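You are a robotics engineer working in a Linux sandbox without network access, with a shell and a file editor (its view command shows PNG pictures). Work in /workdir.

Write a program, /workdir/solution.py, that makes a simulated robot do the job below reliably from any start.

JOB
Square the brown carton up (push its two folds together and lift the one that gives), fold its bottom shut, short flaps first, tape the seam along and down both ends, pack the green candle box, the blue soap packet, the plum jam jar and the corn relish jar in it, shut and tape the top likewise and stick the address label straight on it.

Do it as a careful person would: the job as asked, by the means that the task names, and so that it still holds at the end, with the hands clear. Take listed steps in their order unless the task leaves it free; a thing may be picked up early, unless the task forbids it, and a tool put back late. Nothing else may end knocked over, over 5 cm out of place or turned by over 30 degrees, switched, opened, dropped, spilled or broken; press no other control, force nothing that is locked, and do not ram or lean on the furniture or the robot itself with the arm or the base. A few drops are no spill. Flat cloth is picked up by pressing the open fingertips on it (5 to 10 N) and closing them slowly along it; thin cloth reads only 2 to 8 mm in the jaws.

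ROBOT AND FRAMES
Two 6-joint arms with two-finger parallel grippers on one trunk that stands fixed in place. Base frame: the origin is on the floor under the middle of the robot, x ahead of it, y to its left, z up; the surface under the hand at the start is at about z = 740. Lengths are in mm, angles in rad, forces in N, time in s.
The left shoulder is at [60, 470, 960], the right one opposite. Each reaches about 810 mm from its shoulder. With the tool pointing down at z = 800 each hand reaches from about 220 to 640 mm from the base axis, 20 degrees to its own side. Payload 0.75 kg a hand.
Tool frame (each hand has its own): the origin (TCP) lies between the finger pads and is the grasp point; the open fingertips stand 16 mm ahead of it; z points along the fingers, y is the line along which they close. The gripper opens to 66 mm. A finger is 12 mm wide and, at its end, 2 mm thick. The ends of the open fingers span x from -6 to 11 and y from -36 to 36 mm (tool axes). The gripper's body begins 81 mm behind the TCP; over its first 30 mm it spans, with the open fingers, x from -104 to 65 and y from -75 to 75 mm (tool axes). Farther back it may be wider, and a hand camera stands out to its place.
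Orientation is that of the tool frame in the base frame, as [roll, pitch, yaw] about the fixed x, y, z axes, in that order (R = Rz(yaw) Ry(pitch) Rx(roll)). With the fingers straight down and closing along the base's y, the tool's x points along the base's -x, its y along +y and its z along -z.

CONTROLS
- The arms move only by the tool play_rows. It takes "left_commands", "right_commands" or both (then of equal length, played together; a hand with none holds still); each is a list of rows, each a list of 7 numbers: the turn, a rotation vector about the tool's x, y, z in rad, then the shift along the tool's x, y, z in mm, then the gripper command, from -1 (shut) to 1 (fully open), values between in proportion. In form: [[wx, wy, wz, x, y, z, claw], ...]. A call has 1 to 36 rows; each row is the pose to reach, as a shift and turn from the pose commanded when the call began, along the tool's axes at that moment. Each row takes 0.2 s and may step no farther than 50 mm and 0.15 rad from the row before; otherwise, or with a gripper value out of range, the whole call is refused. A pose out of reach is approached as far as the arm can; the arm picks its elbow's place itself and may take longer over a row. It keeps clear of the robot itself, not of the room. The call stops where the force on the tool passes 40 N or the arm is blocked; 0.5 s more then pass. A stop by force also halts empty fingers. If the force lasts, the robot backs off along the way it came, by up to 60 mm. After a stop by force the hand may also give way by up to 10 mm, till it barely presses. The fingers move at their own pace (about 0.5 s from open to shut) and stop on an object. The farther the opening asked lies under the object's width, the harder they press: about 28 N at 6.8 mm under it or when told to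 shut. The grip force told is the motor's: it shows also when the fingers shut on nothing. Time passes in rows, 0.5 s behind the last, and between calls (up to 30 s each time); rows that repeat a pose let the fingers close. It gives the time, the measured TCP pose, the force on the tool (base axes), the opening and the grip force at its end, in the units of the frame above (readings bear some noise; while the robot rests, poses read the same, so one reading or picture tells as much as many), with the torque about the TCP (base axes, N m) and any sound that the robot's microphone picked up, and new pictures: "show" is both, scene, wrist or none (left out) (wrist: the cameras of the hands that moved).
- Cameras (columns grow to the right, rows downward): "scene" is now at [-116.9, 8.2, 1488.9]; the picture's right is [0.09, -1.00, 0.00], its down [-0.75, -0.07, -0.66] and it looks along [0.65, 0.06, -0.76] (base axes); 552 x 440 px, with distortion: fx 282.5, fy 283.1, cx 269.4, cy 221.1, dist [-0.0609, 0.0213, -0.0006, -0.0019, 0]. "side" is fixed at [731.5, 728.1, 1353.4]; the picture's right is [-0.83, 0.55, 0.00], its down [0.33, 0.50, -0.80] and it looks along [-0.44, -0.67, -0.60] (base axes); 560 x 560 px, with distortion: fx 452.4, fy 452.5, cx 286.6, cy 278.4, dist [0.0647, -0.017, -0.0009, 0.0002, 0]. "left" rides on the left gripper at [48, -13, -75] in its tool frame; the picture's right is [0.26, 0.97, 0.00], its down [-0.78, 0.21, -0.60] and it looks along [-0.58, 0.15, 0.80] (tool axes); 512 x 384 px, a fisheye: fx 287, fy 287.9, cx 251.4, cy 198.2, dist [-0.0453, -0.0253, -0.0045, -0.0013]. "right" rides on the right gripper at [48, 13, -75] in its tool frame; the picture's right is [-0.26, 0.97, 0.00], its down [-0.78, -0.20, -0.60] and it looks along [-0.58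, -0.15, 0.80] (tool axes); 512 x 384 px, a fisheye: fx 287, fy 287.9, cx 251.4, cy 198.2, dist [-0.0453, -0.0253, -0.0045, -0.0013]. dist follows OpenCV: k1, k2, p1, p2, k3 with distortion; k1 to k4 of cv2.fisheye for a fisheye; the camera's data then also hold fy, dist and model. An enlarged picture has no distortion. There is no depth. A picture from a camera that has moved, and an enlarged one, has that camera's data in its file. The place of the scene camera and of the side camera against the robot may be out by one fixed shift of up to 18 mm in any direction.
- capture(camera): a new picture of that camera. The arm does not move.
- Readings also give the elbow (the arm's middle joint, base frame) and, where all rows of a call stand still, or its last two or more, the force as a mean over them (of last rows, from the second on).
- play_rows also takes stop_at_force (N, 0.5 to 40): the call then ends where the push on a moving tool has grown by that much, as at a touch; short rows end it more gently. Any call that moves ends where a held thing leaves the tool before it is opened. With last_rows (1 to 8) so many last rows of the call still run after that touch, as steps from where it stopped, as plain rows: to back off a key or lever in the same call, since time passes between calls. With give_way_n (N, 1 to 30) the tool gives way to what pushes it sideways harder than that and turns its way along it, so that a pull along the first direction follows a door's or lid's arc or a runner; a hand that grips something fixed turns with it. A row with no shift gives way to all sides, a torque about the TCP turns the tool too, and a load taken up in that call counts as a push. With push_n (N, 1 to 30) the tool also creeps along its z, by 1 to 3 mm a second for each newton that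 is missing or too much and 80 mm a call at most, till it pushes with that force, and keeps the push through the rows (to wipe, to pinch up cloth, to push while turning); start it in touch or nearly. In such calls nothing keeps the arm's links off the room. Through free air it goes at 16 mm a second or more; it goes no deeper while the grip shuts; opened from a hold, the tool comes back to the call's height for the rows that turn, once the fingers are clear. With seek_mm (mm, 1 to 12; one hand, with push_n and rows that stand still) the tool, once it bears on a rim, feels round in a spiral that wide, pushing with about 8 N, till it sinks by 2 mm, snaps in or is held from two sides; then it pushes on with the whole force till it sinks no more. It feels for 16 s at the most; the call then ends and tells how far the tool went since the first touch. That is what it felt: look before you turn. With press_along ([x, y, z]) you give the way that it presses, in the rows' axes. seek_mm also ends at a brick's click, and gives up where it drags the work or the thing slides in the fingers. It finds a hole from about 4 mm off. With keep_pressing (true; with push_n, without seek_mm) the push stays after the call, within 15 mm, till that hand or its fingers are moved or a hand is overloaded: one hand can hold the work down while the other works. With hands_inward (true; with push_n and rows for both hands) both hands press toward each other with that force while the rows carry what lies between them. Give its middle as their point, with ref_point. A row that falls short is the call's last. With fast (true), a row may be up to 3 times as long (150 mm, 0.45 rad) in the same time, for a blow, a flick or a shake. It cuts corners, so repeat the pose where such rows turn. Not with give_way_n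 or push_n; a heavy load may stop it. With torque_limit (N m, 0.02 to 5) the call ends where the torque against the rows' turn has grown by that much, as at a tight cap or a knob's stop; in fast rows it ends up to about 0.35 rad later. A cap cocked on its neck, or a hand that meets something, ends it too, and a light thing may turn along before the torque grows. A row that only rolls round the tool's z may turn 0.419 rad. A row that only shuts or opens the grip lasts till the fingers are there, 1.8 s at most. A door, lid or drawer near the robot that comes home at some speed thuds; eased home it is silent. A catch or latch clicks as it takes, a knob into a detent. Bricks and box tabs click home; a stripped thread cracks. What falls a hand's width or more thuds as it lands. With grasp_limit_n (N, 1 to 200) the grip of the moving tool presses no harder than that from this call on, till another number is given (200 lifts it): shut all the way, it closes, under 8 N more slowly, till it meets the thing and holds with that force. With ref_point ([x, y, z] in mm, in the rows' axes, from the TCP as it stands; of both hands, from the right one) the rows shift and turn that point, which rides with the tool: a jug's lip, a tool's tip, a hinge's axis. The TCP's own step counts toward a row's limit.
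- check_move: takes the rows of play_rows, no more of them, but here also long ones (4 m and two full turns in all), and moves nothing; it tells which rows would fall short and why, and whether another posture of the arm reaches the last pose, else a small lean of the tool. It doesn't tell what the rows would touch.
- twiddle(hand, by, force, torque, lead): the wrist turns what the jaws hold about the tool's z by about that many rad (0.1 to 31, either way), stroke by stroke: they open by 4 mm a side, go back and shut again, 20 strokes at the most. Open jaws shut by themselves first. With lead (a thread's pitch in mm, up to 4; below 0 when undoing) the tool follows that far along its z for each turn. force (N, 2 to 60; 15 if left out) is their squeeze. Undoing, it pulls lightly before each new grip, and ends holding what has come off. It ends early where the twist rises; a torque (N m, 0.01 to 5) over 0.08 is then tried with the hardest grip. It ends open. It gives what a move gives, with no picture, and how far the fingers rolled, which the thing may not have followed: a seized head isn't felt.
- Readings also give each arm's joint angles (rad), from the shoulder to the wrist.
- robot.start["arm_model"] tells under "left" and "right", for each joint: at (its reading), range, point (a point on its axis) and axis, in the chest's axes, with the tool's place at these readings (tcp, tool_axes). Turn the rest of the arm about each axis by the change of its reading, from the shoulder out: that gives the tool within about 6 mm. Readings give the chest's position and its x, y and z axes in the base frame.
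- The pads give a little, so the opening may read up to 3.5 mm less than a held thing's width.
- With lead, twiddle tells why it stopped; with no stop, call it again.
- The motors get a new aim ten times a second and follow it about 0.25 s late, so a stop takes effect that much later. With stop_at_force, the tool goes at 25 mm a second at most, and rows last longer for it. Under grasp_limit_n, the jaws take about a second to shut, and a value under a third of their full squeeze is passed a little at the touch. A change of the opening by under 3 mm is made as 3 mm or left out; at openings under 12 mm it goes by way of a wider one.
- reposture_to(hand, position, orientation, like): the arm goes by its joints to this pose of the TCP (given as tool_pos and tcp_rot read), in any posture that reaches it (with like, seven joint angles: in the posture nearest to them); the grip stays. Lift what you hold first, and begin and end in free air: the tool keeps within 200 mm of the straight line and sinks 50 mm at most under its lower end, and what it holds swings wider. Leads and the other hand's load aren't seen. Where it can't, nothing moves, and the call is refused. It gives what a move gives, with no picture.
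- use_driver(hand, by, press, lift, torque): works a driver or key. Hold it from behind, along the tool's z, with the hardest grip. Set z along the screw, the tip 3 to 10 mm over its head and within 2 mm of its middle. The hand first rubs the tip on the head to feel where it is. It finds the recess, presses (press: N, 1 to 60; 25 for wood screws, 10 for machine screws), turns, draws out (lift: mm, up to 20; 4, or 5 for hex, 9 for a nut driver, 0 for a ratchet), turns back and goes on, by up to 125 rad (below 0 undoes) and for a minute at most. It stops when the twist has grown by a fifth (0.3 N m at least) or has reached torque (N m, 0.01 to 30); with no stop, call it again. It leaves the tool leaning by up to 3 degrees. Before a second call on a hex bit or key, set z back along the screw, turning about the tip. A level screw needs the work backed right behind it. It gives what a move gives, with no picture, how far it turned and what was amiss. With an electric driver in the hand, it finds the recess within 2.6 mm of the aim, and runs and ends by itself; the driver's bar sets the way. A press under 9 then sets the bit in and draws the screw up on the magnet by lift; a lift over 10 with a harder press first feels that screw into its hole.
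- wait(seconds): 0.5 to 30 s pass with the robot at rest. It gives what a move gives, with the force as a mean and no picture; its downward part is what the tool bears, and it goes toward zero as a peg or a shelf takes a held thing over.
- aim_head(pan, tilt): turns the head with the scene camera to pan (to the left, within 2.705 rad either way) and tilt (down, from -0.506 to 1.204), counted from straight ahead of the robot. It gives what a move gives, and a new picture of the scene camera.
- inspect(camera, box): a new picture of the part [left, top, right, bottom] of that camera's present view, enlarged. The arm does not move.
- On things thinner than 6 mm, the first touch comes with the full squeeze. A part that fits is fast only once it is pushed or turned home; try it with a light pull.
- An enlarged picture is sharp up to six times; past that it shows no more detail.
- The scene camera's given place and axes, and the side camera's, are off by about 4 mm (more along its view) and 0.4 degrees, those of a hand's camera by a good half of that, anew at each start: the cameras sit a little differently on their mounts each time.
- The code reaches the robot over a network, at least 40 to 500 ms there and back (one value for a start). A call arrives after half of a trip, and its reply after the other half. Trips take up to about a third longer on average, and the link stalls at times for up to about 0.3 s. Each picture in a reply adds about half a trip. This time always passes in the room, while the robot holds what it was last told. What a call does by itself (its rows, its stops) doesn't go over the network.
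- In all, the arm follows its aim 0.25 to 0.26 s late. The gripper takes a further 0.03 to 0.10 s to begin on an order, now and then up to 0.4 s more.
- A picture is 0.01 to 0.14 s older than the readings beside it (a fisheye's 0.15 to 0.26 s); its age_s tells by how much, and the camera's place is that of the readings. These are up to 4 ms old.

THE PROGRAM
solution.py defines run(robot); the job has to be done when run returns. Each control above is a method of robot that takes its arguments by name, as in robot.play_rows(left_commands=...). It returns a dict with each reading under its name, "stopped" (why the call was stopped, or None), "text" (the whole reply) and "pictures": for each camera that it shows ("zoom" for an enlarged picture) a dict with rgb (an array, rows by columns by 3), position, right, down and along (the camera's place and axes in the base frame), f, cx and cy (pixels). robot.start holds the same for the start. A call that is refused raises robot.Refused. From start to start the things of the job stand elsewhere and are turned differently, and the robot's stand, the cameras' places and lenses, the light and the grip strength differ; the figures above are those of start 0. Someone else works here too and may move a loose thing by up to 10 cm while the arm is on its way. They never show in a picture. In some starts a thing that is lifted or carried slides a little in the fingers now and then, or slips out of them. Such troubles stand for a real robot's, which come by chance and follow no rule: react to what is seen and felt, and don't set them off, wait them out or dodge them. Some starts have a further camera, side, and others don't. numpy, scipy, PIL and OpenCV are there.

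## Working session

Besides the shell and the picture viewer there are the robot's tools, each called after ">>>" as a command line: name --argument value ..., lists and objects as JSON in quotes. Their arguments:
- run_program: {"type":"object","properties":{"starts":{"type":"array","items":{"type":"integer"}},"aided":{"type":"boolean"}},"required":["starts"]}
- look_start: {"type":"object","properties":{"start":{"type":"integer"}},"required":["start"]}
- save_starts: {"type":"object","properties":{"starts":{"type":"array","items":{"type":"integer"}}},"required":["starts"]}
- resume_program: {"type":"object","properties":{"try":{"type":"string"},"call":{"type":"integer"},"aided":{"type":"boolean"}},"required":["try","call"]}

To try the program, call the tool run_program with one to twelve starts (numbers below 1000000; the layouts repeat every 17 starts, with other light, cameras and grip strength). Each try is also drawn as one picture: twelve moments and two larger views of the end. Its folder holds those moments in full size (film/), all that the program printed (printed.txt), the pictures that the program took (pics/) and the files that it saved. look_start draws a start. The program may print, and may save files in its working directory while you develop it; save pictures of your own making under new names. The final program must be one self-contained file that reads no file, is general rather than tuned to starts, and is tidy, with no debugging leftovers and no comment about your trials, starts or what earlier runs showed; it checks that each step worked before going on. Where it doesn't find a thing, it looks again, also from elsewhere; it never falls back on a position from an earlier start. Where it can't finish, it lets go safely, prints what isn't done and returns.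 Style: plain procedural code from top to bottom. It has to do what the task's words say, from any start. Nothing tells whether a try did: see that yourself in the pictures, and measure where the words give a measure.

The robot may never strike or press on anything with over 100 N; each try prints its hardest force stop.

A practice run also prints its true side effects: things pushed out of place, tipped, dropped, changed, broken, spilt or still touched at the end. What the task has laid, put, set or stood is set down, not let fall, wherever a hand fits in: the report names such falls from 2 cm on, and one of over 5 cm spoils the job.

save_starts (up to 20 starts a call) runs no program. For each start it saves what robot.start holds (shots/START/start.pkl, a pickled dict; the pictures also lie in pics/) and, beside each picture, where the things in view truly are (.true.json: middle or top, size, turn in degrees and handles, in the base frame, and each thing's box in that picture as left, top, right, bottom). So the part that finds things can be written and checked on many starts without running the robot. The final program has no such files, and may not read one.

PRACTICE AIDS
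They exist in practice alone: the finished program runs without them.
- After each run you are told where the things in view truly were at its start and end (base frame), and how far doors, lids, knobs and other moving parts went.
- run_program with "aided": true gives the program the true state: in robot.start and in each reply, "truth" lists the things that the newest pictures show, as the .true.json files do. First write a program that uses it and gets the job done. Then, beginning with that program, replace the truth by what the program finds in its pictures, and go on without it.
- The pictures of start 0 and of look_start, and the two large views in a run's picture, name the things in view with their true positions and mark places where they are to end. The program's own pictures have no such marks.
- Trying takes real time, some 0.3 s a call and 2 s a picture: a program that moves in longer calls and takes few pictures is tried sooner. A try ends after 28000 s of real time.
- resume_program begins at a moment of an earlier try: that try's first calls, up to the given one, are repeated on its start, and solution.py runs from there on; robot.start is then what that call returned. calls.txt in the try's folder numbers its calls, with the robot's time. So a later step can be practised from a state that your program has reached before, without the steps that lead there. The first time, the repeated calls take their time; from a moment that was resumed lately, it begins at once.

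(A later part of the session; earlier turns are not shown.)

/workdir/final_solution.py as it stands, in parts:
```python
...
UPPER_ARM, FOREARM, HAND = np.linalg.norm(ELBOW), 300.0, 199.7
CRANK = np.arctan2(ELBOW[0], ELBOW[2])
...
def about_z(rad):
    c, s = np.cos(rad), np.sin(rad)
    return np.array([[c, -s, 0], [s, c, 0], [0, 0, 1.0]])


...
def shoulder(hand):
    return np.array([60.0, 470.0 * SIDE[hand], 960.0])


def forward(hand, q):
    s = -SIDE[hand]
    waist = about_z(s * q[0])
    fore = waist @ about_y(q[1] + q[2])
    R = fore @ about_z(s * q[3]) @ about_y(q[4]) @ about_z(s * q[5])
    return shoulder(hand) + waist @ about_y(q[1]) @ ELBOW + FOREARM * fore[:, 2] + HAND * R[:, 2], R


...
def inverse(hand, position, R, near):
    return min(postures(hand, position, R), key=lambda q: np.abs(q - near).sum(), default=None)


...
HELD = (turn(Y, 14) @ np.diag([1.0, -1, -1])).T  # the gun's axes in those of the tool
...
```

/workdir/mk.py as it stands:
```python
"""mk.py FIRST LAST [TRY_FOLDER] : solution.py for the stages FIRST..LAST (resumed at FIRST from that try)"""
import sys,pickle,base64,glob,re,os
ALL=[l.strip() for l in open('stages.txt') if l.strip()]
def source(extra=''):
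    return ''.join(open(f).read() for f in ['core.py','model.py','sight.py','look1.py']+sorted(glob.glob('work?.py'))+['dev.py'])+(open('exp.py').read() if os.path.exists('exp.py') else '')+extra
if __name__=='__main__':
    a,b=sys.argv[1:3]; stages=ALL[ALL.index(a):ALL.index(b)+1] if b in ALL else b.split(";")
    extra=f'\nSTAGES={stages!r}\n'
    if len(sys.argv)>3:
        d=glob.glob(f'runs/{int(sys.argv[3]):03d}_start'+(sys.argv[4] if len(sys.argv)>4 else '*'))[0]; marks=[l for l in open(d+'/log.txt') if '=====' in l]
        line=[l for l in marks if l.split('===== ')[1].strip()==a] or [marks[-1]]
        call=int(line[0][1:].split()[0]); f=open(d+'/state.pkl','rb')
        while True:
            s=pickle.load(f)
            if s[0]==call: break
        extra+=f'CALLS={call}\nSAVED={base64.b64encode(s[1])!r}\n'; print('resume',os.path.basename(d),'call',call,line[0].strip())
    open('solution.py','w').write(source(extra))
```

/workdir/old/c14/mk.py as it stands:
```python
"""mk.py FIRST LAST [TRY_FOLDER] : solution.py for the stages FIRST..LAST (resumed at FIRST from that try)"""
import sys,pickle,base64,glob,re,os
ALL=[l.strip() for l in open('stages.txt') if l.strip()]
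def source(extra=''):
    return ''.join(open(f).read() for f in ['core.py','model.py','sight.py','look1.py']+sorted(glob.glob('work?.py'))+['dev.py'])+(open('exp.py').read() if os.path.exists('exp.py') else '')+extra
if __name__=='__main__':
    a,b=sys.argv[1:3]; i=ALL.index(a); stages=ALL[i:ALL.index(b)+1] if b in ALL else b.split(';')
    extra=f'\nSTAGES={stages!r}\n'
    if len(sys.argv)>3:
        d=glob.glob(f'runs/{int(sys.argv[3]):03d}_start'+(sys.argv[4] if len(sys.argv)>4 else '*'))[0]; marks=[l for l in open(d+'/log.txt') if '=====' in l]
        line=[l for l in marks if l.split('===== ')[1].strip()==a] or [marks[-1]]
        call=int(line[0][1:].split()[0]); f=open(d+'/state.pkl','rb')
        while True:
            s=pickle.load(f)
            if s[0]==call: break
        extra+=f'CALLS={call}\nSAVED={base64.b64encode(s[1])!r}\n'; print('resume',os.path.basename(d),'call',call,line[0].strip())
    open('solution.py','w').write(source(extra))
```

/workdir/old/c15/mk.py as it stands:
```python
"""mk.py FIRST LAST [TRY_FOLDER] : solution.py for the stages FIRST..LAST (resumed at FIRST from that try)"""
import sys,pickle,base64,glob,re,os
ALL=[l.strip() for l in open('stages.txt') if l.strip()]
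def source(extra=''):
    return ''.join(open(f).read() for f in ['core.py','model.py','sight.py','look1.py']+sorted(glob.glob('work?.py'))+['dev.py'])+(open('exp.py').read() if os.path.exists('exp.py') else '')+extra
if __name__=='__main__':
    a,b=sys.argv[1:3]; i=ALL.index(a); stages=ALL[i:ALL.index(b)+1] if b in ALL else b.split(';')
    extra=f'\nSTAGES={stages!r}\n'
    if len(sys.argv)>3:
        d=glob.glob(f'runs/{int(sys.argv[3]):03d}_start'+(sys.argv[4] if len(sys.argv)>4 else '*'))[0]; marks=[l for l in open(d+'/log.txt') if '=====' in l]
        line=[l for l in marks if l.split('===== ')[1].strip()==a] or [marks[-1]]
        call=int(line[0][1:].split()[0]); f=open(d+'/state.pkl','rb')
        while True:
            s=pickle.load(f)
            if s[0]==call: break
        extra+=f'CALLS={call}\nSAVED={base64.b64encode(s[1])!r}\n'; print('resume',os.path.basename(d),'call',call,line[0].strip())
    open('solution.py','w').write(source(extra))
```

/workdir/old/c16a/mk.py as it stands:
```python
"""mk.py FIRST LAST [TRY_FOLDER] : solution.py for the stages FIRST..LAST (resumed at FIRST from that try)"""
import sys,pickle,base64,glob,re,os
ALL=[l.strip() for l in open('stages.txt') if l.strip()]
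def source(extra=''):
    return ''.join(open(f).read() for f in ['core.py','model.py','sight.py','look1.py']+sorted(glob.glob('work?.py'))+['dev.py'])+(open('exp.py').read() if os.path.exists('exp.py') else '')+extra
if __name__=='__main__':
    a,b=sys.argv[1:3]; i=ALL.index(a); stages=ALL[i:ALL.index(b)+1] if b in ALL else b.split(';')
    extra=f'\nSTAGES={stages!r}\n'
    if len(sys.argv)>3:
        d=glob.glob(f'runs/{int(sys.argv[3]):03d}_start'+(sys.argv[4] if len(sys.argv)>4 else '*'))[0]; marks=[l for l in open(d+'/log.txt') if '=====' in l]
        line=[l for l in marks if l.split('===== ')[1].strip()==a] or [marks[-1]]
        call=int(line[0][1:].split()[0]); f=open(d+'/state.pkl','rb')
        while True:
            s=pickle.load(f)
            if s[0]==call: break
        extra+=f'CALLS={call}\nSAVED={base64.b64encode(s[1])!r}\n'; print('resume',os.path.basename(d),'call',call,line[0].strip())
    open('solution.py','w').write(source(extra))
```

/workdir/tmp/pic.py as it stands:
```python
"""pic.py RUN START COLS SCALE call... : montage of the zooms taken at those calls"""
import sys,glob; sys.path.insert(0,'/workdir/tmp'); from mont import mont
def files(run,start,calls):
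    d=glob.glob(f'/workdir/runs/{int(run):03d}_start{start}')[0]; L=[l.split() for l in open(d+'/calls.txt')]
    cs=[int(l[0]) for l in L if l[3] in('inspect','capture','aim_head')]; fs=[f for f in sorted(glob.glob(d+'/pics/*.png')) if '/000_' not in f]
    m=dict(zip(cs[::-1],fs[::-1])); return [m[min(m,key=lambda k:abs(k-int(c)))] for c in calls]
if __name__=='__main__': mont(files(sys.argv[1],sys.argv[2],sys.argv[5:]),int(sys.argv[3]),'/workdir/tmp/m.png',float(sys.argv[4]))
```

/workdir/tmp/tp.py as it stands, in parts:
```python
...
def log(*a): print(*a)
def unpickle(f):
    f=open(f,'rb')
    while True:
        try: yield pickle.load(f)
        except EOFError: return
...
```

```bash
cd /workdir && sed -n '277,453p' work1.py && cat work3.py
```

```text
def open_carton():
    if WORLD['box']['state'] == 'lying':
        WORLD['doubts'] = [{'state': 'lying', 'u': WORLD['box']['u'], 'wall': wall} for wall in (2.2, 25, 45, 115)]
        clear_goods()
        if WORLD['box']['wall'] < 8:
            free_carton()
            clear_goods()
        if WORLD['box']['wall'] < 84:
            square_up()
        stand_up()


# --------------------------------------------------------- folding the flaps

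def front_wall():
    """The middle of the front wall's upper crease, also while the carton is askew."""
    wall = WORLD['box']['wall']
    return at((SHORT / 2 + 2) * cosd(wall), (SHORT / 2 + 2) * sind(wall), 0)


def draw_into_place(yaw):
    """Pinch the front flap from above and draw the carton to the station."""
    def keys(tilt, lean, flip):
        def key(crease, u, opening, tilt):
            R = turn(u, -tilt) @ axes(-Z * cosd(lean) - u * sind(lean), flip * np.cross(Z, u))
            return tips_at(crease + 40 * u + tilt / 2 * np.cross(Z, u) + 61 * Z, R, opening)

        place = WORLD['station'] + (SHORT / 2 + 2) * heading(yaw + 90) + (at(0, 0, -1)[2] - TABLE) * Z
        pinch = key(front_wall(), WORLD['box']['u'], OPEN, tilt)
        return [shifted(pinch, 50 * Z), pinch, shifted(pinch, 0, 0), key(place, heading(yaw), 0, 0)]

    way = approach({'left': lambda: [keys(tilt, lean, flip) for tilt in (0, 15) for lean in (0, 10, 20)
                                     for flip in (1, -1)]}, look_at_carton)['left']
    move('left', way[1], step=15)
    jaws('left', 0)
    if not 1 < gap('left') < 7:
        raise Trouble('the front flap is not between the fingers')
    move('left', way[3], step=12)
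    set_box(middle=WORLD['station'] - SHORT / 2 * cosd(WORLD['box']['wall']) * heading(yaw), u=heading(yaw))


def release_flap():
    jaws('left', OPEN)
    nudge('left', 60 * Z)


def turn_for_taping():
    """Turn the carton so far that the left arm can bear the gun at the far end, and its handle passes the leaflet."""
    for yaw in range(34 if WORLD['box']['state'] == 'standing' else 42, 49, 2):
        handle = WORLD['station'] + np.outer([330, 380, 435], heading(yaw)) + (at(0, 0, -10)[2] - TABLE) * Z
        if distance_to_block(handle, WORLD['blocks']['leaflet']).min() > 42:
            break
    log('   option: yaw', yaw)
    for slack in (13, 18, 24):
        lack = yaw + 1.5 - yaw_of(WORLD['box']['u'])
        if abs(lack) < 3.5 and np.linalg.norm(WORLD['box']['middle'] - WORLD['station']) < slack:
            return
        draw_into_place(yaw + 1.5 + np.clip(lack / 2, -2, 3))
        release_flap()
        look_at_carton()


def squaring_keys(lean):
    """Push the near flap beside the pinched wall: the carton comes square and the flap folds in."""
    u, n = box_axes()

    def key(wall, inward, height, opening, across):
        back = -u * cosd(wall) - n * sind(wall)
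        out = np.cross(back, Z)
        point = front_wall() - (LONG / 2 + 2) * u + across * back + (2 - inward) * out + (height - 2) * Z
        return tips_at(point, leaning(-out, lean, -1), opening)

    wall = min(WORLD['box']['wall'], 90)
    steps = ((0, 66, 3, 60, 53), (15, 66, 5, 60, 53), (30, 64, 6, 54, 56), (45, 60, 6, 44, 61),
             (60, 56, 5, 28, 68), (75, 52, 4, 16, 78), (90, 48, 2, 0, 80), (105, 46, 0, 0, 80))
    return [key(wall - 8, -25, 64, 60, 53), key(wall, 0, 64, 60, 53)] + [
        key(90, r * sind(fold) + more, r * cosd(fold), opening, across)
        for fold, r, more, opening, across in steps]


def creasing_keys(end, first, last, roll, flip):
    """Astride an end wall, one finger folds the short flap in and squeezes it against the wall.

    Bent that far, the flap springs back only to level.
    """
    u, n = box_axes()
    R = axes(-(Z * cosd(roll) + n * sind(roll)) * cosd(24) - end * u * sind(24), flip * end * u)
    steps = ((0, 66, 66), (25, 62, 66), (45, 56, 66), (70, 50, 66), (90, 48, 66), (110, 48, 66),
             (125, 47, 58), (140, 44, 44), (155, 40, 26), (165, 38, 15), (170, 38, 8))
    keys = [tips_at(on_short_flap(end, 0, r, fold), R, opening, -flip)
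            for fold, r, opening in steps if first <= fold <= last]
    way_out = [k for k in keys[:0:-1]] + [shifted(keys[1], 55 * Z - 15 * end * u)]
    return [shifted(keys[0], 20 * end * u + 8 * Z)] + keys + way_out


def crease(hand, end, first, last=170):
    keys = approach({hand: lambda: [creasing_keys(end, first, last, roll, flip)
                                    for roll in (0, 10, 20, 30, -10) for flip in (1, -1)]},
                    look_at_carton)[hand]
    half = len(keys) // 2 + 1
    move(hand, *keys[1:half], step=6)
    note('creased')
    move(hand, *keys[half:], step=10)


def fold_bottom_short_flaps():
    draw_into_place(STATION_YAW)
    for _ in range(3):
        look_at_carton(walls=(0, -15, 15))
        keys = approach({'right': lambda: [squaring_keys(lean) for lean in (55, 50)]}, look_at_carton)['right']
        move('right', *keys[1:], step=6)
        settle('right')
        set_box(middle=WORLD['station'], wall=88, folds=[0, 0, 0, 95])
        look_at_carton()
        if abs(WORLD['box']['wall'] - 90) < 7:
            break
        move('right', *keys[::-1], step=12)
        set_box(folds=[0, 0, 0, 15])
    else:
        raise Trouble('the carton does not come square')
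    R = aim('right')[1]
    move('right', tips_at(on_short_flap(-1, 0, 48, 80), R, 0), tips_at(on_short_flap(-1, 0, 52, 50), R, 10),
         tips_at(at(-128, 0, 48), R, 40), tips_at(at(-140, 0, 10), R, 56), tips_at(at(-136, 0, -22), R, 56),
         tips_at(at(-127, 0, -22), R, 56), step=14)
    release_flap()
    set_box(folds=[0, 0, 0, 50])
    crease('left', 1, 0)
    set_box(folds=[0, 92, 0, 50])
    withdraw('right', 30)
    crease('right', -1, 25)
    set_box(folds=[0, 92, 0, 92])
    look_at_carton()


def long_flap_keys(side, a, first, R):
    keys = [tips_at(on_long_flap(side, a, 60, fold), R, 0) for fold in range(first, 91, 15)]
    return [shifted(keys[0], (25 - first) * side * box_axes()[1]), *keys, shifted(keys[-1], -5 * Z)]


def front_flap_options(first):
    return [long_flap_keys(1, 88, first, slanting(azimuth, lean, flip))
            for azimuth in (-90, -110) for lean in (40, 46) for flip in (1, -1)]


def back_flap_keys(first):
    """The shut fingers fold the back flap; in five more keys one of them reaches over the seam."""
    R = slanting(40, 43, 1)
    point, raised = on_long_flap(-1, 80, 60, 90) - 6 * Z, turn(turn(Z, 40) @ box_axes()[0], 12) @ R
    return [*long_flap_keys(-1, 80, first, R), *[tips_at(point, raised, w, 1) for w in (0, 22, 44, OPEN)],
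            tips_at(point - 4 * Z, R, OPEN, 1)]


def hold_seam(keys):
    """The right hand takes over both long flaps, which frees the left one."""
    set_box(folds=[88, 92, 88, 92])
    WORLD['doubts'] = [{'folds': [50, 92, back, 92]} for back in (50, -40)]
    note('folded'); peek()
    move('right', *keys, step=7, bend=4)
    bear('right', 9)
    note('holding')
    n = box_axes()[1]
    move('left', shifted(aim('left'), 20 * n + 40 * Z), shifted(aim('left'), 100 * n + 100 * Z))
    if likeliest(look_at_carton(), [{}, *WORLD['doubts']]) or lag('right', -Z) > 32:
        raise Trouble('the long flaps are not held shut')


def hold_taped_seam():
    keys = approach({'right': lambda: [[shifted(back_flap_keys(0)[-1], up * Z) for up in (60, 0)]]}, look_at_carton)
    move('right', keys['right'][1], step=10)
    bear('right', 9)


def fold_long_flaps():
    first = -45 if min(WORLD['box']['folds']) < 0 else 0
    keys = approach({'left': lambda: front_flap_options(first), 'right': lambda: [back_flap_keys(first)]}, look_at_carton)
    play({'left': keys['left'][1:], 'right': keys['right'][1:-5]}, step=7)
    hold_seam(keys['right'][-5:])


# --------------------------------------------------- turning over and packing

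FLOOR = 2 * CARD + TABLE - RIM['upright']
# Where each good goes: a, b, height over the floor, its tilt as it is let go, the hand's pitch.
PLACES = {'green candle box': (38, -56, 0, 20, 0), 'blue soap packet': (38, -55, 40, 16, 0),
          'plum jam jar': (68, 20, 0, 0, 12), 'corn relish jar': (0, 20, 0, 0, -15)}


def flipping_keys(hand, aside, yaw, way, lead, swing, flip):
    """Two fingertips on one long wall roll the carton over; shut tips (way=0) are its pivot.

    The tips hold on card only where they meet it nearly square.
    """
    start, first = WORLD['box']['middle'], yaw_of(WORLD['box']['u'])
    keys = []
    for share, angle, height in ((0, 0, 110), (0, 0, 145), (1, 0, 165), (1, 12, 175), (1, 28, 188), (1, 50, 190),
                                 (1, 70, 186), (1, 90, 178), (1, 110, 170), (1, 130, 163), (1, 150, 150),
                                 (1, 168, 128), (1, 183, 104), (1, 183, 72)):
        out = heading(first + share * (yaw - first) + 90 * SIDE[hand])
        point = start + share * (WORLD['station'] + aside * Y - start) + (SHORT / 2 + 3) * out + height * Z
        roll = way * (angle + lead)
        along, slant = turn(out, roll) @ np.cross(out, Z), 12 * cosd(roll) + swing * sind(roll)
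        slant += 6 * cosd(roll) * (height < 100)
        keys.append(tips_at(point, axes(-turn(along, slant) @ out, flip * along), OPEN * abs(way)))
    return [shifted(keys[0], SIDE[hand] * out * box_axes()[1]) for out in (35, 8)] + keys


def turning_keys(side, swing, flip):
    R, way = slanting(swing - 90 * side, 50, flip), 85 * np.radians(yaw_of(WORLD['box']['u']) - STATION_YAW + 2)
    return [tips_at(at(85 * side, side * (SHORT / 2 + 9 + b), c), R, 0)
            for b, c in ((30, 20), (15, -22), (-way, -22), (25, -10))]


def turn_back():
    """Push the long walls near opposite ends, until the right hand can meet its wall square."""
    keys = approach({h: lambda h=h: [turning_keys(SIDE[h], swing, flip) for swing in (0, -20) for flip in (1, -1)]
                     for h in HANDS}, look_at_carton)
    play({h: k[1:] for h, k in keys.items()}, step=7)
    set_box(u=heading(STATION_YAW))
    look_at_carton()


def turn_over():
    def options(hand, *place):
        ways = [(way, lead, swing) for lead in (15, 32) for swing in (6, -6) for way in (1, -1)]
        return [flipping_keys(hand, *place, *way, flip) for way in (ways if hand == 'right' else [(0, 0, 0)])
                for flip in (1, -1)]

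    plan = max([(aside, yaw) for aside in (0, 25, 50) for yaw in (24, 12, 0)],
               key=lambda plan: sum(rate(h, options(h, *plan))[0] for h in HANDS))
    log('   option', plan)
    keys = approach({h: lambda h=h: options(h, *plan) for h in HANDS}, look_at_carton)
    n = box_axes()[1]
    inward = {h: -SIDE[h] * n for h in HANDS}
    play({h: k[1:2] for h, k in keys.items()}, step=15)
    before = {h: lag(h, inward[h]) for h in HANDS}
    for _ in range(8):
        play({h: [shifted(aim(h), 4 * inward[h])] for h in HANDS})
        if sum(lag(h, inward[h]) - before[h] for h in HANDS) > 7 or DRY:
            break
    else:
        raise Trouble('the carton is not between the hands')
    fix = {h: n * ((pose(h)[0] - k[2][0]) @ n) for h, k in keys.items()}
    for h in HANDS:
        ARM[h]['force'] = 8 * inward[h]
    play({h: [shifted(k[2], fix[h])] * 2 for h, k in keys.items()})
    log(fix); note('clamped')
    for a, b in ((3, 4), (4, 10), (10, 16)):
        across = unit((keys['left'][b - 1][0] - keys['right'][b - 1][0]) * [1, 1, 0])
        for h in HANDS:
            inward[h] = -SIDE[h] * across
            ARM[h]['force'] = 8 * inward[h]
        play({h: [shifted(key, fix[h]) for key in k[a:b]] for h, k in keys.items()}, step=8, bend=5)
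        note(f'key {b}'); peek()
    ease(*HANDS)
    play({h: [shifted(aim(h), -12 * inward[h]), shifted(aim(h), -45 * inward[h] + 30 * Z)] for h in HANDS}, step=8)
    set_box(state='upright', folds=[0, 0, 0, 0], wall=180 - WORLD['box']['wall'],
            middle=WORLD['station'] + plan[0] * Y, u=heading(plan[1]))
    look_at_carton()


def spreading_keys(side, swing, flip):
    """The shut fingers lay a long flap outward from inside; it springs half way back."""
    R = slanting(swing - 90 * side, 30, flip)
    keys = [tips_at(on_long_flap(side, 0, 62, fold) - side * box_axes()[1] * 9 * cosd(fold), R, 0)
            for fold in (22, 10, 0, -15, -30, -45, -60, -75, -82)]
    return [shifted(keys[0], 70 * Z), *keys, shifted(keys[-1], 110 * Z)]


def spread_flaps():
    keys = approach({h: lambda h=h: [spreading_keys(SIDE[h], swing, flip) for swing in (0, 25, -25) for flip in (1, -1)]
                     for h in HANDS}, look_at_carton, ('carton',))
    play({h: k[1:-1] for h, k in keys.items()}, step=9)
    note('spread'); peek()
    play({h: k[-1:] for h, k in keys.items()}, step=14)
    set_box(folds=[-40, 0, -40, 0])
    look_at_carton()
    park('right')


def grip_on(name, yaw, pitch):
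    """The key that has a good between the open jaws, with the camera's side toward yaw."""
    centre, height = WORLD['things'][name][0], GOODS[name][2]
    return tips_at(centre + (height / 2 - 6 - 0.57 * height) * Z, leaning(heading(yaw), pitch), OPEN)


def grips_on(name, pitch):
    yaws = range(0, 360, 30) if 'jar' in name else WORLD['things'][name][1] + np.array([0, 180])
    return [grip_on(name, yaw, pitch) for yaw in yaws]


def take(name, options):
    keys = grip(name, options, GOODS[name][1])
    position, R, _ = keys[1]
    centre, half, turned = WORLD['blocks'].pop(name)
    ARM['left']['load'] = np.array([[*R.T @ (centre + s * (half[0] - half[1]) * turned[:, 0] - position),
                                     np.hypot(half[1], half[2])] for s in (1, -1)])
    return keys


def let_go(opening):
    ARM['left']['load'] = WORLD['held'] = None
    jaws('left', opening)


def room_at(name, point, low_keys):
    """How far a good at this point is from the carton's station and from the left hand at these keys."""
    half, turned = np.array(GOODS[name]) / 2, turn(Z, WORLD['things'][name][1])
    balls = hand_balls(0)
    station = block(WORLD['station'] + 10 * Y, [LONG + 80, SHORT + 80, 400], turn(Z, STATION_YAW))
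    return min(distance_to_block(point, station) - half[0],
               *[(distance_to_block(p + balls[:, :3] @ R.T, (point, half, turned)) - balls[:, 3]).min()
                 for p, R, _ in low_keys])


def free_place(name, low_keys):
    """The nearest place out of the way among the other things, and how high a good is lifted to it."""
    start, radius = WORLD['things'][name][0], np.hypot(*GOODS[name][:2]) / 2 - 8 * ('jar' in name)
    front = min(WORLD['things'][good][0][0] for good in GOODS)
    gun = WORLD['things']['red tape gun'][0]
    found = []
    for x in np.arange(max(front, 240), gun[0], 15):
        for y in np.arange(start[1], gun[1] + 160, 15):
            place = np.array([x, y, start[2]])
            room = np.min([distance_to_block(np.linspace(start, place, 12), other) - radius
                           for key, other in WORLD['blocks'].items() if key != name], 0)
            lift = 7 if room.min() >= min(12, room[0]) else 85
            cost = (np.linalg.norm(place - start) + lift + 20 * max(0, 35 - room_at(name, place, low_keys))
                    + 20 * max(0, 35 - room[-1]))
            found.append((cost, place, lift))
    return min(found, key=lambda f: f[0])[1:]


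def clear_goods():
    """Set those goods aside that stand where the carton is made up."""
    low_keys = [flipping_keys('left', 15, yaw, 0, 0, 0, 1)[-1] for yaw in (24, 34)]
    if WORLD['box']['wall'] < 60:
        low_keys += fold_path('left', [2], fold_ways()['left'])[1:3]
    for name in sorted(GOODS, key=lambda name: -WORLD['things'][name][0][1]):
        if room_at(name, WORLD['things'][name][0], low_keys) > 8:
            continue

        def options():
            place, lift = free_place(name, low_keys)
            way = place - WORLD['things'][name][0]
            return [[shifted(k, 70 * Z), k, shifted(k, lift * Z, 0), (k[0] + way + lift * Z, turn(Z, swing) @ k[1], 0),
                     (k[0] + way, turn(Z, swing) @ k[1], 0)]
                    for swing in (0, 50) for pitch in (0, 12, -12) for k in grips_on(name, pitch)]

        keys = take(name, options)
        centre, yaw = WORLD['things'][name]
        place = centre + keys[-1][0] - keys[1][0]
        log('   option: slide', name, centre[:2], place[:2], (keys[2][0] - keys[1][0])[2], [round(room_at(name, p, low_keys)) for p in (centre, place)])
        move('left', *keys[2:], step=12)
        let_go(OPEN)
        set_thing(name, [*place[:2], yaw + angle_between(keys[1][1], keys[-1][1])])
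        nudge('left', 80 * Z)


def packing_keys(name, offset):
    """Boxes go in tilted, so that the hand keeps off the back flap."""
    a, b, c, tilt, pitch = PLACES[name]
    u = WORLD['box']['u']
    keys = []
    for inward, up, least in ((1, 185, 20), (1, 110, 10), (0.5, 50, 0), (0.3, 6, 0), (0, 0, 0)):
        R = turn(u, -max(tilt, least)) @ leaning(u, pitch)
        rise = GOODS[name][2] / 2 * cosd(tilt) + GOODS[name][1] / 2 * sind(tilt) + 4
        keys.append((at(a, b + inward * 1.6 * tilt, FLOOR + c + rise + up) + R @ offset, R, 0))
    return keys


def pack(name):
    keys = take(name, lambda: [[shifted(k, 70 * Z), k, shifted(k, 110 * Z, 0)]
                               for k in grips_on(name, PLACES[name][4])])
    note('gripped')
    offset = keys[1][1].T @ (keys[1][0] - WORLD['things'][name][0])
    move('left', keys[2], step=20)
    keys = approach({'left': lambda: [packing_keys(name, offset)]}, look_at_carton)['left']
    try:
        move('left', *keys[1:3], step=16)
        settle('left')
        move('left', *keys[3:], step=7)
    except Trouble as trouble:
        print(f'{name}: {trouble}')
    note('placed'); peek()
    if (pose('left')[0] - keys[-1][0])[2] > (27 if gap('left') > 20 else 60):
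        raise Trouble(f'the {name} has not gone into its place')
    let_go(min(OPEN, GOODS[name][1] + 14))
    withdraw('left', 35, step=10)
    move('left', *[shifted(k, 0, aim('left')[2]) for k in keys[1::-1]], step=20)
    see_goods()
```

```bash
cd /workdir && export OMP_NUM_THREADS=1 && mv exp.py tmp/exp_near.py && cat > tmp/stall.py <<'E'
import sys; sys.path.insert(0,'/workdir/tmp')
from tp import *
def load(q):
    p,R=forward('left',q); S=shoulder('left'); rad=about_z(-q[0])[:,0]
    el=UPPER_ARM*np.sin(q[1]+CRANK); wr=el+FOREARM*np.sin(q[1]+q[2]); t=(p-S)@rad
    gun=(p+R@HELD@np.array([75,17,0])-S)@rad
    return 9.81*(0.79*el*0.68+0.32*(el+(wr-el)*0.35)+0.41*(el+(wr-el)*0.84)+0.12*(wr+(t-wr)*0.22)+0.6*(wr+(t-wr)*0.55)+0.35*gun)/1000, wr, t, gun
for run in (93,97,102):
  for d in sorted(glob.glob(f'runs/{run:03d}_start*')):
    L=open(d+'/log.txt').read().split('\n'); marks=[(int(l[1:].split()[0]),l.split('===== ')[1]) for l in L if '=====' in l]
    blocked=[int(l[1:].split()[0]) for l in L if 'left hand): the arm was blocked' in l and '!!' in l]
    try: F=list(unpickle(d+'/forces.pkl'))
    except FileNotFoundError: continue
    rows=[]
    for c,f in F:
        st=[m for k,m in marks if k<c][-1]
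        if not st.startswith(('take_gun','tape_','put_gun')): continue
        cmd,q,pos,rot,force,tq=f['left']; q=np.delete(q,2); qc=inverse('left',*cmd,q)
        if qc is None: continue
        rows.append((c,st[:9]+st[-1],*load(q),(q[1]-qc[1])*1000))
        if c in blocked: break
    if not rows: continue
    r=max(rows,key=lambda r:r[2]); b=rows[-1]
    print(d[5:],'max',r[:2],np.round(r[2],2),np.round(r[3:]),'| BLOCKED' if b[0] in blocked else '',*((b[:2],np.round(rows[-2][2],2),np.round(b[2],2),np.round(b[3:])) if b[0] in blocked else []))
E
python3 tmp/stall.py
```

```text
093_start36 max (509, 'tape_far_#') 10.98 [514. 688. 636.   5.] | BLOCKED (512, 'tape_far_#') 10.87 10.86 [507. 678. 626. 129.]
093_start38 max (499, 'tape_far_#') 10.66 [497. 671. 619.   3.] 
093_start39 max (222, 'tape_near)') 9.65 [464. 621. 632.  23.] 
093_start41 max (243, 'put_gun_b)') 10.58 [509. 700. 660.  38.] 
093_start43 max (301, 'put_gun_b)') 11.42 [548. 742. 708.  41.] | BLOCKED (551, 'tape_far_#') 11.09 11.07 [529. 679. 620. 129.]
093_start44 max (549, 'tape_far_#') 11.11 [526. 691. 635.  -2.] 
093_start45 max (309, 'tape_far_)') 9.74 [451. 621. 574.   2.] 
093_start46 max (244, 'tape_far_)') 9.83 [462. 640. 591.   3.] 
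093_start47 max (313, 'put_gun_b)') 10.94 [525. 718. 680.  39.] | BLOCKED (551, 'tape_far_#') 10.6 10.38 [484. 645. 589. 147.]
093_start48 max (546, 'tape_far_#') 10.69 [503. 669. 613.   1.] | BLOCKED (560, 'tape_far_#') 10.6 10.49 [488. 651. 595. 134.]
093_start49 max (300, 'put_gun_b)') 11.13 [535. 727. 689.  -3.] 
093_start50 max (515, 'put_gun_b#') 10.64 [512. 696. 651.  44.] 
097_start51 max (286, 'put_gun_b)') 10.77 [518. 710. 673.  32.] 
097_start68 max (286, 'put_gun_b)') 10.71 [516. 706. 665.  29.] 
097_start72 max (262, 'tape_far_)') 10.15 [484. 657. 605.   2.] 
097_start74 max (288, 'tape_far_)') 10.07 [484. 646. 590.   4.] 
097_start75 max (266, 'put_gun_b)') 10.76 [518. 708. 669.  42.] 
097_start78 max (448, 'put_gun_b)') 11.26 [541. 734. 698.  43.] | BLOCKED (613, 'tape_alon)') 9.22 9.21 [443. 619. 624. 110.]
097_start79 max (225, 'tape_near)') 9.7 [469. 617. 631.  61.] 
097_start80 max (464, 'tape_near#') 10.02 [475. 616. 630.  77.] 
097_start81 max (275, 'put_gun_b)') 10.96 [526. 720. 685.  38.] 
097_start83 max (339, 'put_gun_b)') 10.97 [528. 719. 681.  38.] 
097_start84 max (644, 'put_gun_b#') 10.79 [519. 703. 658.  43.] 
102_start101 max (599, 'put_gun_b#') 10.55 [508. 692. 647.  25.] 
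102_start76 max (322, 'put_gun_b)') 11.35 [545. 739. 704.  36.] 
102_start78 max (613, 'put_gun_b#') 11.01 [527. 717. 680.  31.] 
102_start80 max (469, 'take_gun(#') 10.07 [486. 607. 623.  67.] 
102_start87 max (297, 'put_gun_b)') 11.0 [528. 723. 689.  33.] | BLOCKED (528, 'take_gun(#') 9.88 9.88 [474. 605. 609. 155.]
102_start88 max (302, 'put_gun_b)') 10.56 [509. 699. 660.  40.] 
102_start89 max (600, 'tape_far_)') 10.62 [522. 666. 602.   5.] 
102_start90 max (612, 'take_gun(#') 10.78 [521. 643. 654. -10.] | BLOCKED (617, 'take_gun(#') 10.73 10.69 [513. 644. 649. 167.]
102_start91 max (611, 'take_gun(#') 10.43 [496. 640. 653.  12.] 
102_start92 max (261, 'put_gun_b)') 10.81 [520. 711. 672.  43.] 
102_start94 max (546, 'put_gun_b#') 11.58 [552. 743. 708.  -4.] 
```

```bash
cd /workdir && export OMP_NUM_THREADS=1 && cat > tmp/stall2.py <<'E'
import sys; sys.path.insert(0,'/workdir/tmp')
from tp import *
exec(open('tmp/stall.py').read().split('for run in')[0].split('from tp import *')[1])
pts=[]
for run in (93,97,102):
  for d in sorted(glob.glob(f'runs/{run:03d}_start*')):
    L=open(d+'/log.txt').read().split('\n'); marks=[(int(l[1:].split()[0]),l.split('===== ')[1]) for l in L if '=====' in l]
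    up=[int(l[1:].split()[0]) for l in L if 'gun up' in l]
    try: F=list(unpickle(d+'/forces.pkl'))
    except FileNotFoundError: continue
    prev=None; out=[]
    for c,f in F:
        st=[(k,m) for k,m in marks if k<c][-1]
        cmd,q,pos,rot,force,tq=f['left']; q=np.delete(q,2); qc=inverse('left',*cmd,q)
        if qc is None: continue
        if st[1].startswith('take_gun') and any(st[0]<k<=c for k in up) and prev is not None and qc[1]<prev-0.002:
            l=load(q); 
            if l[0]>9.3: out.append(f"{c}:{l[0]:.2f}/r{l[1]:.0f}/e{(q[1]-qc[1])*1000:.0f}")
        prev=qc[1]
    if out: print(d[5:],*out[:9])
E
python3 tmp/stall2.py; awk '/^\[519 /{f=1} f' runs/102_start87/log.txt | cut -c1-150 | sed 's/  */ /g' | head -8;  grep -n -B6 -A6 "blocked" runs/102_start87/log.txt | cut -c1-150 | sed 's/  */ /g' | head -30
```

```text
102_start101 487:9.96/r476/e41 488:9.93/r475/e42 490:9.92/r474/e43
102_start76 506:10.21/r488/e61 507:10.19/r487/e57 510:10.10/r478/e62
102_start78 536:10.75/r518/e53 537:10.76/r519/e56 538:10.74/r518/e57 540:10.62/r507/e56
102_start80 468:10.06/r484/e64 469:10.07/r486/e67 471:10.01/r479/e62 474:9.97/r479/e63
102_start87 491:10.03/r483/e55 494:9.79/r475/e60 495:9.74/r472/e57 523:10.04/r483/e58 527:9.88/r475/e120 528:9.88/r474/e155 531:9.88/r474/e27 533:9.37/r466/e36 580:10.15/r489/e75
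102_start88 485:10.24/r494/e50 486:10.25/r495/e60 487:10.24/r495/e58 489:10.17/r487/e58
102_start90 258:9.95/r487/e93 259:9.91/r486/e91 262:9.90/r480/e94 267:9.83/r477/e92 613:10.76/r522/e70 614:10.74/r520/e79 615:10.73/r520/e94 617:10.69/r513/e167 620:10.69/r514/e12
102_start91 612:10.40/r495/e62 613:10.38/r494/e64 615:10.33/r491/e58 617:10.30/r487/e58
102_start92 455:10.10/r482/e61 456:10.12/r484/e63 458:10.13/r481/e63 459:10.10/r479/e61
102_start94 476:9.87/r470/e62 477:9.86/r470/e64 478:9.87/r471/e66 480:9.71/r460/e65
304-[510 930.7] ===== take_gun() #
305-[510 930.7] take_gun left option 0/4 margin 0.10 q4 0.90 elbow 0.90 {}
306-[513 933.0] saw tape [599. 357. -80.] m 0.89 err [1. 1. 1.]
307-[520 948.3] gun up l: e=[-1. 1.1 -4.7] F=[ 0. -1. -8.] gap=22 r: e=[ 5.5 -0.9 13.9] F=[6. 2. 9.] gap=66
308-[521 954.4] roller [-163. 19. 16.] lag [3, 0, 10] F [-4, -5, 3] 21.8 
309-[526 958.1] held [22. 2. 6. -1. -3. -0.] m 0.70 roller [-164. -13. -48.] err c [ 7. -4. -20.] h [ 10. -6. -21.]
310:[528 959.4] !! ['stopped in row 1 (left hand): the arm was blocked; the commanded pose is now the measured one']
311:[528 960.5] TROUBLE stopped in row 1 (left hand): the arm was blocked; the commanded pose is now the measured one seal:2275 tape_seam:1852 g:2415 
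312-[533 966.3] ===== put_gun_back() #
313-[533 966.3] put_gun_back left option 0/4 margin 0.11 q4 0.73 elbow 0.94 {}
314-[536 972.2] held [ 9. 2. 2. 0. -3. -6.] m 0.65 roller [334. 92. 121.] err c [ 2. 5. -11.] h [ 12. 3. -15.]
315-[536 972.2] put_gun_back left option 0/4 margin 0.11 q4 0.90 elbow 0.91 {}
316-[544 989.7] !! ["right hand out of reach, approached as far as the arm can: row 15 (row 15: the arm can't take that pose from this posture; short 
317-[549 1013.7] marks [5260. 5650. 3469.]
```

```bash
cd /workdir && export OMP_NUM_THREADS=1 && cat > tmp/stall3.py <<'E'
import sys; sys.path.insert(0,'/workdir/tmp')
from tp import *
exec(open('tmp/stall.py').read().split('for run in')[0].split('from tp import *')[1])
run,start,a,b=map(int,sys.argv[1:])
for c,f in unpickle(f'runs/{run:03d}_start{start}/forces.pkl'):
    if a<=c<=b:
        cmd,q,pos,rot,force,tq=f['left']; q=np.delete(q,2); qc=inverse('left',*cmd,q)
        print(c,'%.2f'%load(q)[0],'q',(q*1000).round(),'err',((q-qc)*1000).round(),'F',np.round(force),'z',pos[2])
E
python3 tmp/stall3.py 102 87 521 533; python3 tmp/stall3.py 102 90 611 623;  python3 tmp/stall3.py 102 90 256 263; python3 tmp/stall3.py 102 78 534 541
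```

```text
521 9.60 q [ 1445.   565.  1595.   909. -1026.  -698.] err [  5.   7.  12.  -4.  -6. -13.] F [-0.  7. -3.] z 1044.5
522 10.06 q [ 1442.   710.  1492.  1002. -1131.  -696.] err [  3.   2.  20.  -8.   6. -14.] F [-1.  7. -3.] z 999.4
523 10.04 q [ 1440.   693.  1487.  1019. -1129.  -686.] err [  1.  58.  19.  -8.  -5. -14.] F [-0. -1. -8.] z 1010.1
524 10.05 q [ 1440.   691.  1482.  1023. -1126.  -689.] err [ 1. 56. 14. -4. -6. -7.] F [-0.  1. -8.] z 1012.8
525 10.06 q [ 1443.   705.  1487.  1014. -1126.  -688.] err [-2. 10. -5. -4. -6. -6.] F [ 0. -1. -2.] z 1001.9
527 9.88 q [ 1457.   672.  1534.  1061. -1059.  -749.] err [  1. 120.  -7.  -1.  -9. -13.] F [  2. -15. -13.] z 990.2
528 9.88 q [ 1454.   674.  1538.  1058. -1051.  -745.] err [  7. 155.  -3.   5.  -2. -17.] F [ 0. -0. -3.] z 987.3
529 9.88 q [ 1454.   674.  1538.  1058. -1051.  -745.] err [ 1.  1. -0.  1. -0.  0.] F [ 0. -1. -4.] z 987.2
530 9.88 q [ 1454.   674.  1538.  1058. -1051.  -745.] err [ 1.  1. -0.  1. -0.  0.] F [ 2.  0. -3.] z 987.2
531 9.88 q [ 1454.   674.  1538.  1061. -1051.  -744.] err [  2.  27.  -0.   5.  -0. -12.] F [ 1. -1. -7.] z 986.9
532 9.88 q [ 1454.   674.  1538.  1061. -1051.  -740.] err [ 2. 27. -0.  5. -0. -8.] F [ 1. -2. -5.] z 986.9
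533 9.37 q [ 1454.   438.  1456.  1213.  -904. -1007.] err [ 2. 36. 21. -3. -5.  7.] F [-1. -1. -6.] z 1123.5
611 10.34 q [ 1496.   688.  1391.   911. -1040.  -862.] err [  5.  -6.   4.  -5.  -6. -26.] F [-1.  8. -3.] z 1051.9
612 10.78 q [ 1485.   836.  1265.   990. -1143.  -852.] err [  2. -10.   7.  -7.   3. -24.] F [ 0.  8. -4.] z 1009.0
613 10.76 q [ 1497.   831.  1262.  1021. -1148.  -834.] err [  1.  70.   4. -13.  -2. -21.] F [ 1. -5. -9.] z 1010.2
614 10.74 q [ 1494.   831.  1274.  1028. -1140.  -840.] err [  6.  79.  -7.  -8.  -5. -17.] F [  0. -14. -11.] z 1003.6
615 10.73 q [ 1492.   831.  1276.  1023. -1140.  -846.] err [  4.  94.  10.  -0.   2. -21.] F [  2.  -7. -13.] z 1003.9
617 10.69 q [ 1485.   831.  1318.  1012. -1070.  -829.] err [  8. 167. -33.  -1. -78. -37.] F [-0.  7. -3.] z 980.0
618 10.69 q [ 1487.   831.  1316.  1014. -1072.  -829.] err [ 1. -1.  1. -1. -0.  1.] F [-1.  8. -3.] z 980.4
619 10.69 q [ 1487.   831.  1316.  1014. -1072.  -829.] err [ 1. -1.  1. -1. -0.  1.] F [-0.  7. -4.] z 980.5
620 10.69 q [ 1487.   831.  1314.  1021. -1072.  -826.] err [  2.  12.  -2.   6.  -3. -10.] F [-1.  6. -4.] z 980.4
621 10.70 q [ 1487.   831.  1311.  1023. -1072.  -826.] err [  2.  12.  -5.   8.  -3. -10.] F [ 1.  5. -3.] z 981.3
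622 10.68 q [ 1487.   827.  1311.  1072. -1031.  -897.] err [  2. 242.  63. -81. -74. 163.] F [ 1. -1. -3.] z 972.8
623 10.68 q [ 1489.   827.  1311.  1075. -1035.  -880.] err [ -0.   8.  14. -11.  -6.   7.] F [-0.  3. -3.] z 972.8
256 9.54 q [1492.  469. 1487.  962. -890. -955.] err [-19.  37.  10.   1.  -4. -11.] F [-1.  7. -4.] z 1123.0
257 10.05 q [ 1487.   606.  1405.  1023. -1023.  -923.] err [-21.  40.  -0.   3.   7. -20.] F [-0.  7. -3.] z 1081.4
258 9.95 q [ 1501.   583.  1421.  1007. -1030.  -890.] err [-22.  93. -22.  16.   2. -25.] F [ 1. -9. -5.] z 1091.5
259 9.91 q [ 1501.   572.  1426.  1005. -1026.  -887.] err [-17.  91. -19.  16.  -3. -27.] F [-0. -9. -6.] z 1095.7
260 9.91 q [ 1497.   569.  1426.  1000. -1025.  -876.] err [-19.  88.   3.  11.   5. -16.] F [ 0. -0. -7.] z 1098.2
262 9.90 q [1487.  555. 1454.  927. -953. -826.] err [-16.  94. -20.  18.  -9. -31.] F [  1. -10.  -6.] z 1095.6
263 9.90 q [1485.  555. 1459.  916. -949. -810.] err [-16.  95. -18.   7. -10. -20.] F [ 0. -7. -6.] z 1094.5
534 10.25 q [1450.  656. 1426.  887. -976. -768.] err [ 3. -1. 16. -5. -8. -6.] F [-1.  7. -3.] z 1050.8
535 10.74 q [ 1445.   810.  1293.   976. -1079.  -777.] err [  0.   1.  12. -10.   6.  -6.] F [-0.  7. -2.] z 1008.5
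536 10.75 q [ 1449.   810.  1285.  1000. -1084.  -777.] err [ -3.  53.  15.  -5.   4. -17.] F [ 0.  1. -7.] z 1009.6
537 10.76 q [ 1449.   801.  1276.   991. -1079.  -773.] err [  3.  56.   9.   0.  -5. -13.] F [-1.  0. -7.] z 1019.1
538 10.74 q [ 1447.   799.  1281.   998. -1077.  -777.] err [ 2. 57. -9. -5. -3. -6.] F [ 1. -9. -7.] z 1017.2
540 10.62 q [ 1426.   775.  1354.   878. -1070.  -661.] err [  3.  56.  -7.   2.  -3. -16.] F [ 1. -8. -6.] z 1017.8
541 10.62 q [ 1424.   773.  1356.   869. -1075.  -651.] err [  1.  54.  17.  -4.   6. -11.] F [ 1.  0. -7.] z 1020.2
```

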